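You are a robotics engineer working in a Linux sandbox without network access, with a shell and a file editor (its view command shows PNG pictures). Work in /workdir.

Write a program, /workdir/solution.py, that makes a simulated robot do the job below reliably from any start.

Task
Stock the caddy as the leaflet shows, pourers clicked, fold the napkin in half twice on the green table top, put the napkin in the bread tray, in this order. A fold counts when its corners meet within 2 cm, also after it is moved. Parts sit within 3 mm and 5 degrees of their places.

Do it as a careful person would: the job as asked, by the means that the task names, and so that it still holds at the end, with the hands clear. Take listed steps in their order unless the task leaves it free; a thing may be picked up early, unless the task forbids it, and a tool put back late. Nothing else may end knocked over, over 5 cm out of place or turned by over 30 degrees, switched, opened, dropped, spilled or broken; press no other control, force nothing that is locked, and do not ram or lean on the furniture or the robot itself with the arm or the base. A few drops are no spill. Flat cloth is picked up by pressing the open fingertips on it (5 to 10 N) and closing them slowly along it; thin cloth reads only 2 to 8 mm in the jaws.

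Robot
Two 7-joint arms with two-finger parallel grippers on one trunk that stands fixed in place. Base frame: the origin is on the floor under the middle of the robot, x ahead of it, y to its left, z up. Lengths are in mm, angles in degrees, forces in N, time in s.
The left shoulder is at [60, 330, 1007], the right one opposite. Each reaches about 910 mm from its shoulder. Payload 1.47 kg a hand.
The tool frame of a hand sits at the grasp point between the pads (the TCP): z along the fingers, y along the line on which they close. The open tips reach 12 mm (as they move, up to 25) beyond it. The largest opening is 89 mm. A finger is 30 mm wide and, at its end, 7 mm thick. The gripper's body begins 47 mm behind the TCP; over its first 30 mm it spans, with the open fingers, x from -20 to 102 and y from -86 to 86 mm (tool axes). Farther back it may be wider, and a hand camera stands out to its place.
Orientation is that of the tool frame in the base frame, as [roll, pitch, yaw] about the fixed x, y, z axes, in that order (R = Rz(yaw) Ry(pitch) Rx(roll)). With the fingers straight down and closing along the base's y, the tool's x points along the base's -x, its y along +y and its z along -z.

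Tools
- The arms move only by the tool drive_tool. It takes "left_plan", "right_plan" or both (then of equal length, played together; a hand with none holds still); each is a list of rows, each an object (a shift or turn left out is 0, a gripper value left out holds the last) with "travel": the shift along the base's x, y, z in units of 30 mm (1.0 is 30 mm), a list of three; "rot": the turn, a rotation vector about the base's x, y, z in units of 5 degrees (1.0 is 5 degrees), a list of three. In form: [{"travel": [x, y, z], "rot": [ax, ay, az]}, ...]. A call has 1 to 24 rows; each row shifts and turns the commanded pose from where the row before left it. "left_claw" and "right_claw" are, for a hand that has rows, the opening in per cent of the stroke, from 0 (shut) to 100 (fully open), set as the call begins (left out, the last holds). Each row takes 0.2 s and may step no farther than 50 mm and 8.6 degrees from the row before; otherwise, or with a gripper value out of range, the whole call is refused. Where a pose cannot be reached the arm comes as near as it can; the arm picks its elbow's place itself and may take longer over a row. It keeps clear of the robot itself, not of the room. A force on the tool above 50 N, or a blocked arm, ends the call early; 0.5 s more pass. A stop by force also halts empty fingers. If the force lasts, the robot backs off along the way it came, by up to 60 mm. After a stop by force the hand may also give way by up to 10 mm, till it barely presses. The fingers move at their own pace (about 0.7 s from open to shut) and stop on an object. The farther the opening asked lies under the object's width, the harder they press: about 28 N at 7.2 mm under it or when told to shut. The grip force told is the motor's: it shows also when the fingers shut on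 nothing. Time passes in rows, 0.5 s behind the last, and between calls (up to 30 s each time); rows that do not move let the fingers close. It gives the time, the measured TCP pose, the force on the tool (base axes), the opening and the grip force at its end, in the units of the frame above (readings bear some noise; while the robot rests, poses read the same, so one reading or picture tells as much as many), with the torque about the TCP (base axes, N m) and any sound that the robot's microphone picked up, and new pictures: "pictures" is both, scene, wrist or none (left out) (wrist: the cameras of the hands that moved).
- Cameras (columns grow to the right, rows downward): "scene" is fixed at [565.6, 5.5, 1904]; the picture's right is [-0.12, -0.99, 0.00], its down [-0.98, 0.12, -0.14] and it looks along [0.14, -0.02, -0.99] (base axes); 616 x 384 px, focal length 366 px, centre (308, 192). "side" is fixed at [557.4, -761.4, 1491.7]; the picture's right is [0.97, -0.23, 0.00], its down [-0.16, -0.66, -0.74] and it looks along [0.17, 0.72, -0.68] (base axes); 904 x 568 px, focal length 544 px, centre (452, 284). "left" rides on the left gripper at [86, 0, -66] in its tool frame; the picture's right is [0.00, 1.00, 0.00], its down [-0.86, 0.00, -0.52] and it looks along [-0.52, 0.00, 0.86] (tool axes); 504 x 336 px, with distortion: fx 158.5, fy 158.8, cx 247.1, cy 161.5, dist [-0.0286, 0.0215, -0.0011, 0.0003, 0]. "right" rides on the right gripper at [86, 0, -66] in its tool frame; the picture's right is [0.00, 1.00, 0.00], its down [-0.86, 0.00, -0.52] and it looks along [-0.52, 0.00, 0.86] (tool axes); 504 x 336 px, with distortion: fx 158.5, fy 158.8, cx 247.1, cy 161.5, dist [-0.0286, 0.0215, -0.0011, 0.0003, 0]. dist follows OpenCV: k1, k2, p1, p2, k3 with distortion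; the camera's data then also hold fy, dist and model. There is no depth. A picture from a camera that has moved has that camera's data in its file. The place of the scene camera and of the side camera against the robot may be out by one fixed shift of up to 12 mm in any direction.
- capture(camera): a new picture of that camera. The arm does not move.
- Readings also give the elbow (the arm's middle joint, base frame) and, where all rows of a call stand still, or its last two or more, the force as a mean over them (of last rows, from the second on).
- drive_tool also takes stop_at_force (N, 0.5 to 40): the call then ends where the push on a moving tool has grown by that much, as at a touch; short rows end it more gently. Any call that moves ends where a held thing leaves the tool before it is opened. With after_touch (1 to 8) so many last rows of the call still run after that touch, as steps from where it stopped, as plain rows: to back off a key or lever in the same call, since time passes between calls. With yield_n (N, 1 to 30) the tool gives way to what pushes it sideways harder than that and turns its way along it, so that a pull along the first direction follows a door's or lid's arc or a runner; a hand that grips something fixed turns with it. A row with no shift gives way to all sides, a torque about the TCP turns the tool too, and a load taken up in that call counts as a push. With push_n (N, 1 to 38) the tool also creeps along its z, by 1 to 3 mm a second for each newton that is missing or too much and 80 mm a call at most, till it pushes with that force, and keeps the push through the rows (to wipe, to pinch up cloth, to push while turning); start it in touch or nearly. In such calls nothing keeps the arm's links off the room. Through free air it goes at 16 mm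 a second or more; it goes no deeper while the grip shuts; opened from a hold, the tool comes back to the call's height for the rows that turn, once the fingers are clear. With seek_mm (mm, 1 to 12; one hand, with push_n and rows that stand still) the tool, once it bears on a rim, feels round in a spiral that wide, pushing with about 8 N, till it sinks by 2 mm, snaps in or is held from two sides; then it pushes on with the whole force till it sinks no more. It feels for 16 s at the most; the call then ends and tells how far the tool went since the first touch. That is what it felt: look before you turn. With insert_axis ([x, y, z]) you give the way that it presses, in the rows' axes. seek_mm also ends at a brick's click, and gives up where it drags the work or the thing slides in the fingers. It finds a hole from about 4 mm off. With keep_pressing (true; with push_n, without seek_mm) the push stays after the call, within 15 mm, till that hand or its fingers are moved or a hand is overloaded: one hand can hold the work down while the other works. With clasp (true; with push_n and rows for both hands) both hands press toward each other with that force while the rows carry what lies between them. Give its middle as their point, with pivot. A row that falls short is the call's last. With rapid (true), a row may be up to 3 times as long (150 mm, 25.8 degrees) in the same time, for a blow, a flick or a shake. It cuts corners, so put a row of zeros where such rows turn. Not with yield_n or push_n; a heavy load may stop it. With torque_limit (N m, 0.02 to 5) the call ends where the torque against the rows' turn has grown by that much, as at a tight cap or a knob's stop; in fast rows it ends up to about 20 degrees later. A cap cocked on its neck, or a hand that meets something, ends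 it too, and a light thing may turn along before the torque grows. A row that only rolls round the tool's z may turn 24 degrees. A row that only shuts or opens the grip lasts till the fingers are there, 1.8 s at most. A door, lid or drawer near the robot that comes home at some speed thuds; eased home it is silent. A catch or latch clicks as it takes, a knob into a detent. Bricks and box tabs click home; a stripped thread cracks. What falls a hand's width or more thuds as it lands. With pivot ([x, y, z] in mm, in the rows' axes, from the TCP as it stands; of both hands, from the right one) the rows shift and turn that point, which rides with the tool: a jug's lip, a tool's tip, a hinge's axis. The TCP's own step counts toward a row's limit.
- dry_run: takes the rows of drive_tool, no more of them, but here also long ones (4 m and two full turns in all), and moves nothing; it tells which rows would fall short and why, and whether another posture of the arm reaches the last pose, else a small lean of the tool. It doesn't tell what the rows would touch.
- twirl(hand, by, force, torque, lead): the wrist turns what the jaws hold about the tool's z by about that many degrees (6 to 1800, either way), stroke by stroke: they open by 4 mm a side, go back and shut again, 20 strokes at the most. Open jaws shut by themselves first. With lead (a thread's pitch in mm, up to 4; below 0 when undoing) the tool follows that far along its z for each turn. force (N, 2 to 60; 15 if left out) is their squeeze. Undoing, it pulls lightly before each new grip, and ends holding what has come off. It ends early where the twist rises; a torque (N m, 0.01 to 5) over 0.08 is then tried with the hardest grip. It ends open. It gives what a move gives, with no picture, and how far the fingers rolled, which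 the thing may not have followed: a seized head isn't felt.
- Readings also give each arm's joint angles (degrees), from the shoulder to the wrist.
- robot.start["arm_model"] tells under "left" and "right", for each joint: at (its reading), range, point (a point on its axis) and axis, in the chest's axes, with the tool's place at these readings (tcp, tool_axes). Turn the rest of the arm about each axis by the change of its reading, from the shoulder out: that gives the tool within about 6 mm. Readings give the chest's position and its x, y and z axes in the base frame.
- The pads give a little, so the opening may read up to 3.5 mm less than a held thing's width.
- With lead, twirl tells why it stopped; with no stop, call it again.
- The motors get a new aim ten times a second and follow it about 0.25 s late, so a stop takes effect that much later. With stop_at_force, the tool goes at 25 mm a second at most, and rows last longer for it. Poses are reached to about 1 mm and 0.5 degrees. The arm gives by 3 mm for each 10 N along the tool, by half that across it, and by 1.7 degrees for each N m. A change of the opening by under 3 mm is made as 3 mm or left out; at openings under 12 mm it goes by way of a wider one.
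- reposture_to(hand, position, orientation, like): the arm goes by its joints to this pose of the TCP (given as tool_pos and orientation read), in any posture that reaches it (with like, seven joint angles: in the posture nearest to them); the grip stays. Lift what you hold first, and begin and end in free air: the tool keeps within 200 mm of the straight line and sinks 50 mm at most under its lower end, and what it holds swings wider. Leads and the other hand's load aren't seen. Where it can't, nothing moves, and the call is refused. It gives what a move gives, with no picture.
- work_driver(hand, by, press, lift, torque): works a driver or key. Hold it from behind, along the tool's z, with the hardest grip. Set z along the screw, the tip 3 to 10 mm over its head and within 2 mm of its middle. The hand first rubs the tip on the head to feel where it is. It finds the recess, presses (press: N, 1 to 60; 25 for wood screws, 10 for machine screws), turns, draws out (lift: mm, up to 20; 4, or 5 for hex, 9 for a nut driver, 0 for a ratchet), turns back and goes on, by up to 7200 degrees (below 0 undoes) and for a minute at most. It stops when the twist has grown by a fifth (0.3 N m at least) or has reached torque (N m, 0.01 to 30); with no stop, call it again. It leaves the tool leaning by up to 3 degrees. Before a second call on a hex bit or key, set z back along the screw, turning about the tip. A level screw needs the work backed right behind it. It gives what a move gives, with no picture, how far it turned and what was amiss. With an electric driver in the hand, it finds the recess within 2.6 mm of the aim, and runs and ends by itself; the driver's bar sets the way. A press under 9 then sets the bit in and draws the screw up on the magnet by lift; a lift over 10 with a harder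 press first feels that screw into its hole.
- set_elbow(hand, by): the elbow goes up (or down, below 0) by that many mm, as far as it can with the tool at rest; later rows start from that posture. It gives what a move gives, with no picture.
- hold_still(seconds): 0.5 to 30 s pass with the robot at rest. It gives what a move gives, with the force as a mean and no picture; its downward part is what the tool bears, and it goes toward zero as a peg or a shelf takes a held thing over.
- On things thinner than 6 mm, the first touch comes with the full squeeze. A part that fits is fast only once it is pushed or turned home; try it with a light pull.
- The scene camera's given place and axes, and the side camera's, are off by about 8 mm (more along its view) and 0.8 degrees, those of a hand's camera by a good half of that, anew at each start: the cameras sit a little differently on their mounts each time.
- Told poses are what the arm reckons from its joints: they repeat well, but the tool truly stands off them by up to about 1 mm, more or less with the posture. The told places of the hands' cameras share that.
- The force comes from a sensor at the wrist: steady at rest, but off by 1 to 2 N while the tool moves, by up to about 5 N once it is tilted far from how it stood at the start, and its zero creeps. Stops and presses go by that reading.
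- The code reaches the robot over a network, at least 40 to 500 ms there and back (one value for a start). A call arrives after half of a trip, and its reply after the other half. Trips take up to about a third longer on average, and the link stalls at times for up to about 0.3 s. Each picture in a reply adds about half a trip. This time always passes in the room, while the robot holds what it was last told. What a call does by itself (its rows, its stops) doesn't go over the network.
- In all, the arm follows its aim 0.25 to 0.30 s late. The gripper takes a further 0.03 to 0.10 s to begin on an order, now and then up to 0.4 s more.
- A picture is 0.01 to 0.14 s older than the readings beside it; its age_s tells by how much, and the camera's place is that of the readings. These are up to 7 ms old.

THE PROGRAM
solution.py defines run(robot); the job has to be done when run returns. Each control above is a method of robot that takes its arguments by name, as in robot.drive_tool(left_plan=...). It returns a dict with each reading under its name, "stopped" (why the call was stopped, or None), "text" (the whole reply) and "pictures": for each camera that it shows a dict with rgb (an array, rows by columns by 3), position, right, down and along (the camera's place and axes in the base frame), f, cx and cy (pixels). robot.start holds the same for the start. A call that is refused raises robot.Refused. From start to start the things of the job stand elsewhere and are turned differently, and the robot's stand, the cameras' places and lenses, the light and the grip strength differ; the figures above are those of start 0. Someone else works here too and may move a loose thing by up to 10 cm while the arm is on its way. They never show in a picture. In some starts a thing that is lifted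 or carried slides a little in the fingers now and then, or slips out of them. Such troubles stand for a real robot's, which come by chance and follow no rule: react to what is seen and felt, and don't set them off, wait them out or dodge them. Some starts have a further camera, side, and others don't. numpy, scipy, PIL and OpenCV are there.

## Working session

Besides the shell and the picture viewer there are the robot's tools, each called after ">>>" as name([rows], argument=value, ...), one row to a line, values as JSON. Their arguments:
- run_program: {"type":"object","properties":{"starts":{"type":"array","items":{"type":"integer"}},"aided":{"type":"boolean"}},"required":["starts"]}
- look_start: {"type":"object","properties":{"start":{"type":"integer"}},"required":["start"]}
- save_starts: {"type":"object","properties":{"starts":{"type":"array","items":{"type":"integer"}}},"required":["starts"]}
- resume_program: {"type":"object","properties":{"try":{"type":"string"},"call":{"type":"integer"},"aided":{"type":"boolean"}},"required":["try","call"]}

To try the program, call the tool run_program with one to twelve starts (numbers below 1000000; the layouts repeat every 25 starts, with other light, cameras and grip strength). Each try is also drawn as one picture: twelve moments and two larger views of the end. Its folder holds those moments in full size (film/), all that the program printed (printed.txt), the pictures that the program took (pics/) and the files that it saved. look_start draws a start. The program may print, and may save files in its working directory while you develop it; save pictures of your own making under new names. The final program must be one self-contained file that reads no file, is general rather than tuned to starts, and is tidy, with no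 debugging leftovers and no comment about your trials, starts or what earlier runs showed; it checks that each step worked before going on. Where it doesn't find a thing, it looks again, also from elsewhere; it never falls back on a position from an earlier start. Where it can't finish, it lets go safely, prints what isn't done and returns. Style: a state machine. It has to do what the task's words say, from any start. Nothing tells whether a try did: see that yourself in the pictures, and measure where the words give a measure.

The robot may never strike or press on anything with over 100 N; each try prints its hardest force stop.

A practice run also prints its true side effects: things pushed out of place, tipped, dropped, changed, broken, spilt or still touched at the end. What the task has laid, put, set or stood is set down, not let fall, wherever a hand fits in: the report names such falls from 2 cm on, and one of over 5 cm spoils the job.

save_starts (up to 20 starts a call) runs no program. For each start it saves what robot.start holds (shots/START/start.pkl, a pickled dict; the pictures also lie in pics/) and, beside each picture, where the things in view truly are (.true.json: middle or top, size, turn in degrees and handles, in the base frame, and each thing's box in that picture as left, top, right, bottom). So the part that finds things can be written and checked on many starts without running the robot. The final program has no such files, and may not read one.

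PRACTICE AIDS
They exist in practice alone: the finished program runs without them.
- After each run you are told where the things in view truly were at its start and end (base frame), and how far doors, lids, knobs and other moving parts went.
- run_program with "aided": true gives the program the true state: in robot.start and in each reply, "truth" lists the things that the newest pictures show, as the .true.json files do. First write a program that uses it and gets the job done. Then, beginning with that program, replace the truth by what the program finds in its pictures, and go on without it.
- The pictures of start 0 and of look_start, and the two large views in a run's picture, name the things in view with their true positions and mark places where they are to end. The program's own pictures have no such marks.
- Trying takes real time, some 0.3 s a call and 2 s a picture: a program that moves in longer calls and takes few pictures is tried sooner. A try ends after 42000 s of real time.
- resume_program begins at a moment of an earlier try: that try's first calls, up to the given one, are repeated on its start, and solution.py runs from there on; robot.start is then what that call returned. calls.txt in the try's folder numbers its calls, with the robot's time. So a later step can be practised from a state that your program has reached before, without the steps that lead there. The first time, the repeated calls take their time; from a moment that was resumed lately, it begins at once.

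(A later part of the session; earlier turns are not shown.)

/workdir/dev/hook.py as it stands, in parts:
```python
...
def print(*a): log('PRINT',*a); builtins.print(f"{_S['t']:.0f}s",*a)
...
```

```bash
cd /workdir; cmp solution.py dev/clean_d.py && echo same; ls runs/036_start186 runs/036_start186/film; cat > dev/corners36.py <<'E'
import numpy as np, itertools
C={186:[[679,344,747],[683,348,749],[683,349,750],[677,348,747]],
187:[[646,377,747],[651,380,748],[648,383,751],[646,381,747]],
188:[[606,354,748],[613,353,749],[612,354,750],[610,354,747]],
189:[[708,349,747],[710,355,748],[706,356,749],[705,355,747]],
190:[[602,334,748],[605,333,748],[607,342,750],[607,340,747]],
191:[[725,376,747],[724,382,749],[722,384,749],[719,379,747]],
192:[[589,400,747],[589,399,748],[591,411,751],[596,396,747]],
193:[[663,353,747],[665,355,748],[665,357,756],[657,355,747]],
194:[[680,363,748],[681,365,749],[681,366,750],[680,366,747]],
195:[[562,371,748],[564,370,748],[566,378,750],[565,376,747]],
196:[[629,362,747],[633,364,749],[632,370,750],[628,369,747]],
197:[[572,473,747],[572,473,748],[576,476,752],[575,478,747]]}
# oil, stand, vinegar, salt, pot, pepper, cover, number, pourer(oil), pourer(vinegar)
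G=np.array([(838,-165),(838,-225),(838,-285),(777,-165),(777,-225),(777,-285),(777,-225),(838,-225),(838,-165),(838,-285)])
S={186:[(837,-164),(838,-225),(839,-284),(778,-164),(778,-225),(777,-285),(778,-225),(838,-225),(837,-164),(839,-284)],
187:[(837,-164),(837,-224),(838,-284),(776,-164),(777,-224),(776,-284),(777,-224),(838,-224),(837,-164),(838,-284)],
188:[(838,-165),(837,-225),(838,-284),(777,-164),(777,-225),(776,-284),(778,-225),(838,-225),(838,-165),(838,-284)],
189:[(838,-164),(837,-224),(839,-284),(778,-164),(777,-224),(777,-284),(778,-224),(837,-224),(838,-164),(839,-284)],
190:[(839,-166),(838,-226),(839,-286),(778,-166),(778,-226),(777,-285),(779,-226),(838,-226),(839,-166),(839,-286)],
191:[(837,-164),(837,-225),(839,-284),(777,-165),(777,-224),(777,-285),(777,-224),(837,-224),(837,-164),(839,-284)],
192:[(839,-166),(838,-226),(838,-286),(776,-166),(778,-226),(778,-286),(777,-227),(838,-227),(839,-166),(838,-286)],
193:[(839,-165),(837,-226),(838,-284),(776,-165),(776,-225),(777,-286),(776,-225),(837,-226),(839,-165),(838,-284)],
194:[(838,-165),(837,-224),(838,-285),(776,-165),(777,-225),(776,-285),(776,-226),(837,-225),(838,-165),(838,-285)],
195:[(839,-166),(839,-226),(839,-286),(776,-166),(778,-226),(778,-286),(777,-226),(839,-226),(839,-166),(839,-286)],
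196:[(838,-164),(837,-224),(837,-286),(778,-164),(778,-225),(778,-284),(778,-225),(837,-225),(838,-164),(837,-286)],
197:[(839,-165),(837,-226),(839,-286),(777,-166),(778,-225),(778,-286),(779,-226),(838,-226),(839,-165),(839,-286)]}
for s,c in C.items():
    c=np.array(c,float)
    print(s,'corners %.1f'%max(np.linalg.norm(a-b) for a,b in itertools.combinations(c,2)),'seats %.1f'%np.linalg.norm(np.array(S[s])-G,axis=1).max())
E
python3 dev/corners36.py; for s in $(seq 186 197); do echo $s clicks: $(grep -ci "snap\|click" runs/036_start$s/calls.txt) $(cat runs/036_start$s/printed.txt | tr '\n' ' '); done; head -c 600 runs/036_start186/calls.txt
```

```text
same
runs/036_start186:
calls.txt
film
film.png
pics
printed.txt
solution.py

runs/036_start186/film:
00_0s.png
01_38s.png
02_72s.png
03_107s.png
04_152s.png
05_214s.png
06_297s.png
07_410s.png
08_562s.png
09_659s.png
10_773s.png
11_903s.png
186 corners 7.1 seats 1.4
187 corners 7.5 seats 1.4
188 corners 7.1 seats 1.4
189 corners 7.5 seats 1.4
190 corners 9.6 seats 2.2
191 corners 8.8 seats 1.4
192 corners 16.3 seats 2.0
193 corners 12.2 seats 1.4
194 corners 3.7 seats 1.4
195 corners 8.5 seats 1.4
196 corners 9.1 seats 1.4
197 corners 7.1 seats 2.2
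186 clicks: 0 The caddy is stocked, and the napkin lies folded in the bread tray.
187 clicks: 0 The caddy is stocked, and the napkin lies folded in the bread tray.
188 clicks: 0 The vinegar bottle has slid in the jaws. The caddy is stocked, and the napkin lies folded in the bread tray.
189 clicks: 0 The caddy is stocked, and the napkin lies folded in the bread tray.
190 clicks: 0 The number stand has slid in the jaws. The salt shaker has slid in the jaws. The caddy is stocked, and the napkin lies folded in the bread tray.
191 clicks: 0 The caddy is stocked, and the napkin lies folded in the bread tray.
192 clicks: 0 The caddy is stocked, and the napkin lies folded in the bread tray.
193 clicks: 0 The caddy is stocked, and the napkin lies folded in the bread tray.
194 clicks: 0 The caddy is stocked, and the napkin lies folded in the bread tray.
195 clicks: 0 The pepper shaker is not where it was. The caddy is stocked, and the napkin lies folded in the bread tray.
196 clicks: 0 The caddy is stocked, and the napkin lies folded in the bread tray.
197 clicks: 0 The caddy is stocked, and the napkin lies folded in the bread tray.
1 3.9 s reposture_to
2 7.6 s reposture_to
3 9.7 s drive_tool
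4 10.0 s capture
5 12.1 s drive_tool
6 12.4 s capture
7 15.0 s drive_tool
8 15.3 s capture
9 18.0 s drive_tool
10 18.3 s capture
11 20.9 s drive_tool
12 21.2 s capture
13 24.4 s drive_tool
14 27.8 s drive_tool
15 28.1 s capture
16 30.5 s drive_tool
17 30.9 s capture
18 33.3 s drive_tool
19 33.6 s capture
20 37.0 s drive_tool
21 38.3 s drive_tool
22 41.8 s reposture_to
23 44.0 s drive_tool
24 44.2 s capture
25 46.6 s drive_tool
26 46.9 s capture
27 48.9 s drive_tool
28 49.3 s capture
29 51.6 s drive_tool
30 52.0 s capture
31 54.0 s dr
```

View /workdir/runs/036_start192/film.png

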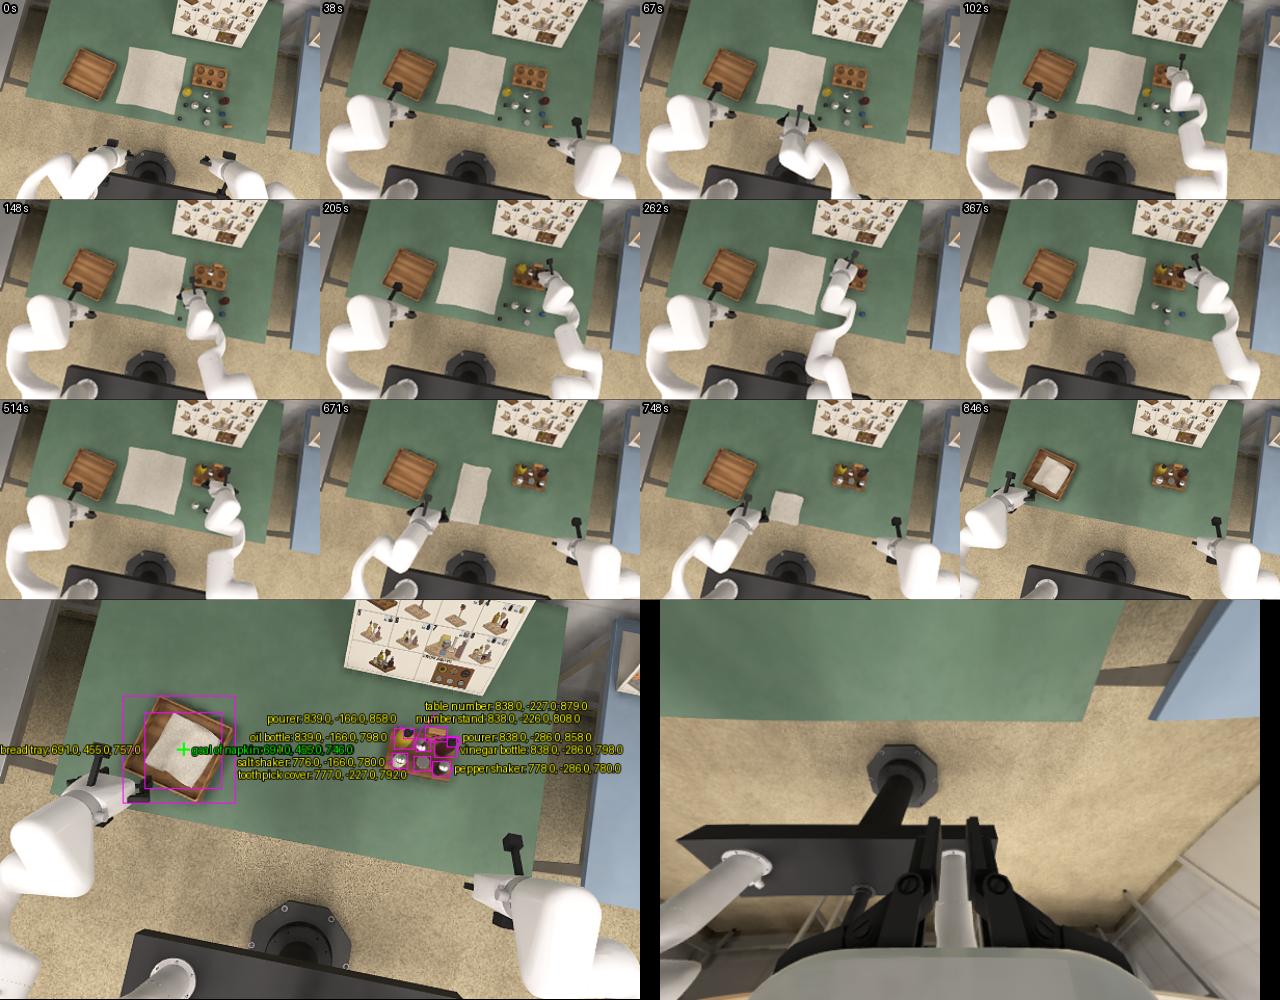

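```bash
cd /workdir; python3 - <<'E'
import cv2,glob,numpy as np
def montage(side,crop,out):
    T=[]
    for s in range(186,198):
        f=sorted(glob.glob(f'runs/036_start{s}/pics/*_{side}.png'),key=lambda f:int(f.split('/')[-1].split('_')[0]))[-1]
        im=cv2.resize(cv2.imread(f)[crop],(380,340),interpolation=cv2.INTER_CUBIC)
        cv2.putText(im,str(s),(5,22),0,0.7,(0,255,255),2); T.append(im)
    cv2.imwrite(out,np.vstack([np.hstack(T[i:i+4]) for i in (0,4,8)]))
montage('left',np.s_[25:195,152:342],'view/end36_napkin.png')
montage('right',np.s_[40:185,165:327],'view/end36_caddy.png')
E
python3 -m pyflakes solution.py; sed -n 1,25p solution.py; grep -n -i "start [0-9]\|trial\|run 0\|debug\|truth\|imwrite\|open(" solution.py
```

```text
"""Stocks the cruet caddy, folds the napkin twice and lays it in the bread tray.

Lengths are in mm, angles in degrees, forces in N, all in the robot's base frame.
Everything is found with the two hand cameras, which are first calibrated on the caddy.
"""
import itertools
import math
from collections import Counter
from dataclasses import dataclass
from functools import cached_property

import cv2
import numpy as np
from scipy.ndimage import map_coordinates
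from scipy.optimize import least_squares
from scipy.spatial import cKDTree
from scipy.spatial.transform import Rotation


class Trouble(Exception):
    """A step that could not be done."""


# ---------------------------------------------------------------- geometry
python3.13: No module named pyflakes
```

View /workdir/view/end36_napkin.png

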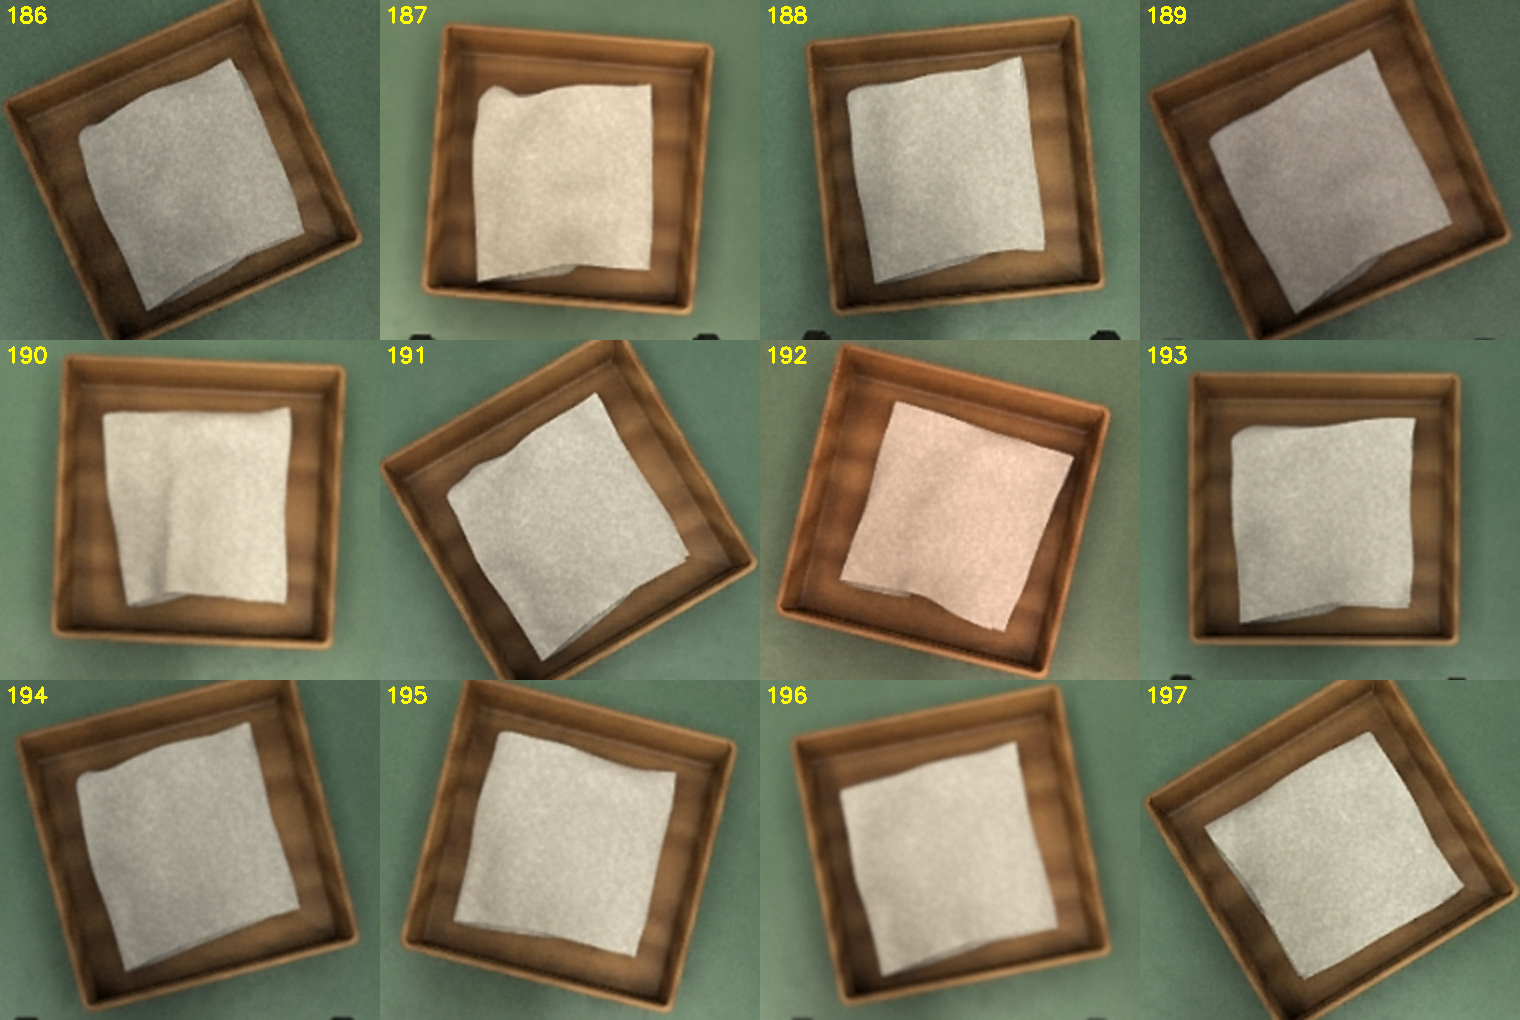

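View /workdir/view/end36_caddy.png

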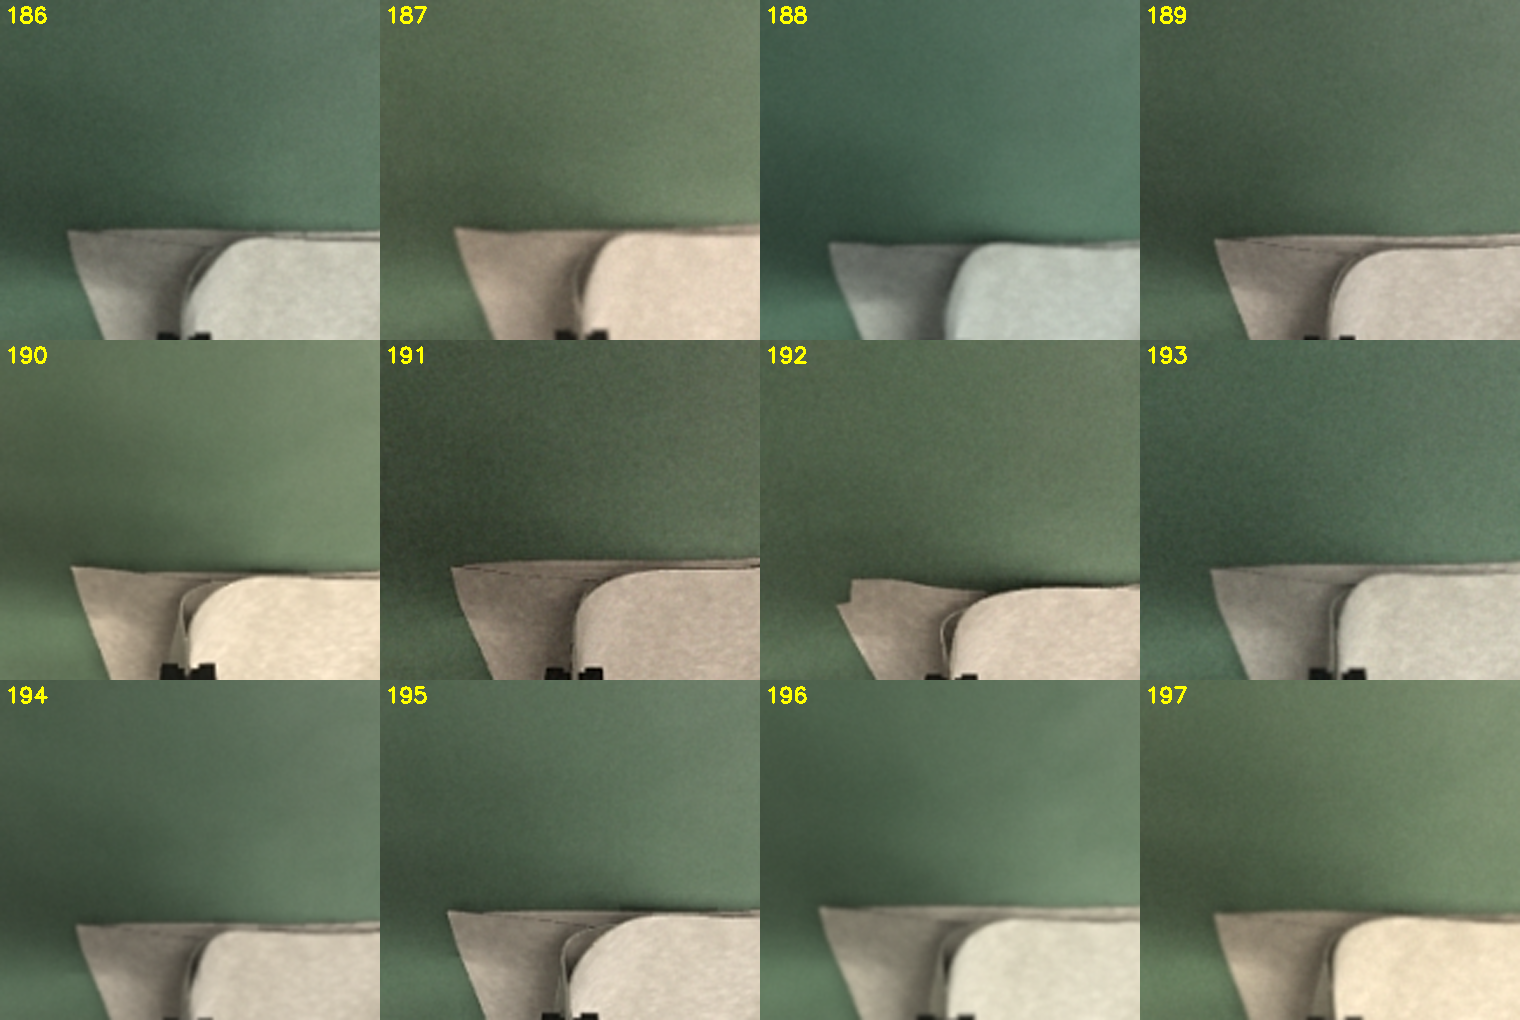

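```bash
cd /workdir; python3 - <<'E'
import cv2,glob,json,numpy as np
num=lambda f:int(f.split('/')[-1].split('_')[0])
T=[]
for s in range(186,198):
    L=sorted(map(num,glob.glob(f'runs/036_start{s}/pics/*_left.png')))
    first=[n for n in L if n>60][0]
    R=[f for f in sorted(glob.glob(f'runs/036_start{s}/pics/*_right.png'),key=num) if num(f)<first]
    im=cv2.resize(cv2.imread(R[-1])[10:190,150:350],(380,340),interpolation=cv2.INTER_CUBIC)
    cv2.putText(im,str(s),(5,22),0,0.7,(0,255,255),2); T.append(im)
    rows=[l.split() for l in open(f'runs/036_start{s}/calls.txt')]
    t=[float(r[1]) for r in rows]; caps=[i for i,r in enumerate(rows) if r[3]=='capture']
    gaps=sorted(((b-a,rows[a][1]) for a,b in zip(caps,caps[1:])),reverse=True)[:3]
    print(s,'right pics',len(R),'left pics',len(L),'longest stretches without a picture (calls, from t):',gaps)
cv2.imwrite('view/end36_caddy.png',np.vstack([np.hstack(T[i:i+4]) for i in (0,4,8)]))
E
cmp solution.py runs/036_start197/solution.py && echo "solution.py is the tried one"
```

```text
186 right pics 86 left pics 21 longest stretches without a picture (calls, from t): [(82, '238.8'), (28, '454.0'), (22, '850.8')]
187 right pics 81 left pics 21 longest stretches without a picture (calls, from t): [(22, '607.8'), (16, '262.6'), (16, '213.4')]
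188 right pics 86 left pics 21 longest stretches without a picture (calls, from t): [(22, '605.2'), (22, '278.1'), (15, '236.7')]
189 right pics 81 left pics 21 longest stretches without a picture (calls, from t): [(30, '272.1'), (22, '638.0'), (20, '219.2')]
190 right pics 100 left pics 21 longest stretches without a picture (calls, from t): [(32, '250.8'), (22, '634.4'), (16, '209.5')]
191 right pics 81 left pics 23 longest stretches without a picture (calls, from t): [(22, '685.1'), (22, '283.0'), (17, '232.2')]
192 right pics 107 left pics 25 longest stretches without a picture (calls, from t): [(47, '330.3'), (28, '263.1'), (22, '799.6')]
193 right pics 81 left pics 22 longest stretches without a picture (calls, from t): [(22, '593.6'), (18, '248.9'), (17, '200.4')]
194 right pics 81 left pics 21 longest stretches without a picture (calls, from t): [(22, '563.2'), (17, '198.9'), (16, '244.8')]
195 right pics 92 left pics 20 longest stretches without a picture (calls, from t): [(22, '598.0'), (20, '278.6'), (18, '203.3')]
196 right pics 81 left pics 21 longest stretches without a picture (calls, from t): [(26, '196.1'), (22, '567.0'), (12, '421.1')]
197 right pics 81 left pics 21 longest stretches without a picture (calls, from t): [(22, '624.5'), (18, '218.9'), (17, '268.0')]
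solution.py is the tried one
```

View /workdir/view/end36_caddy.png

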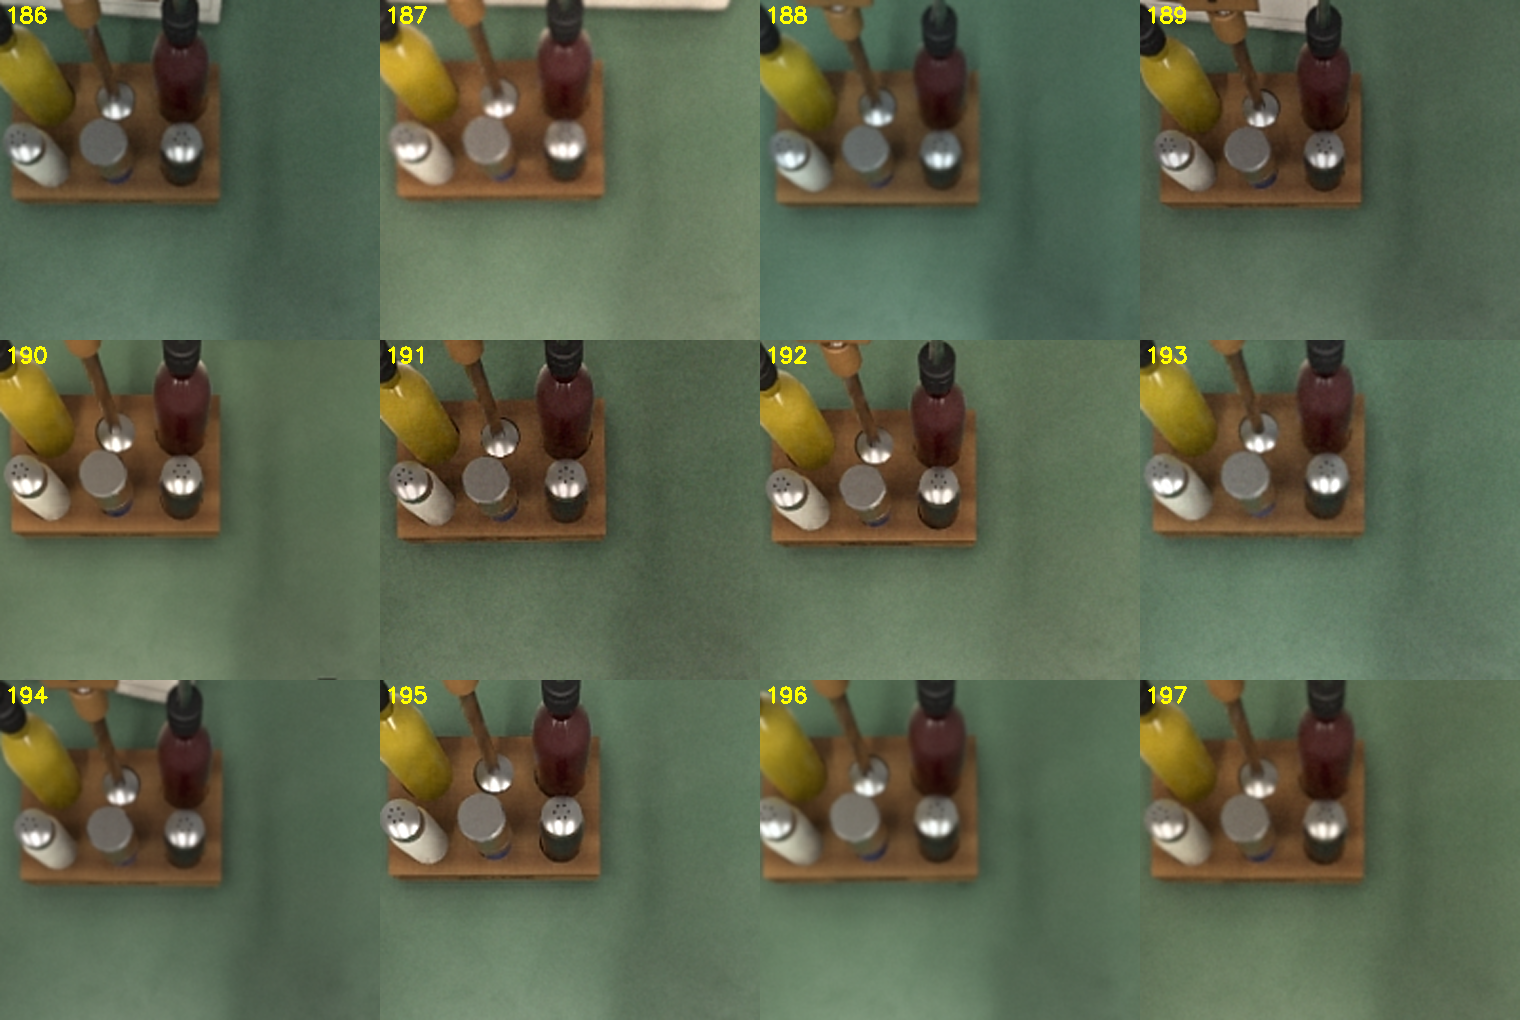

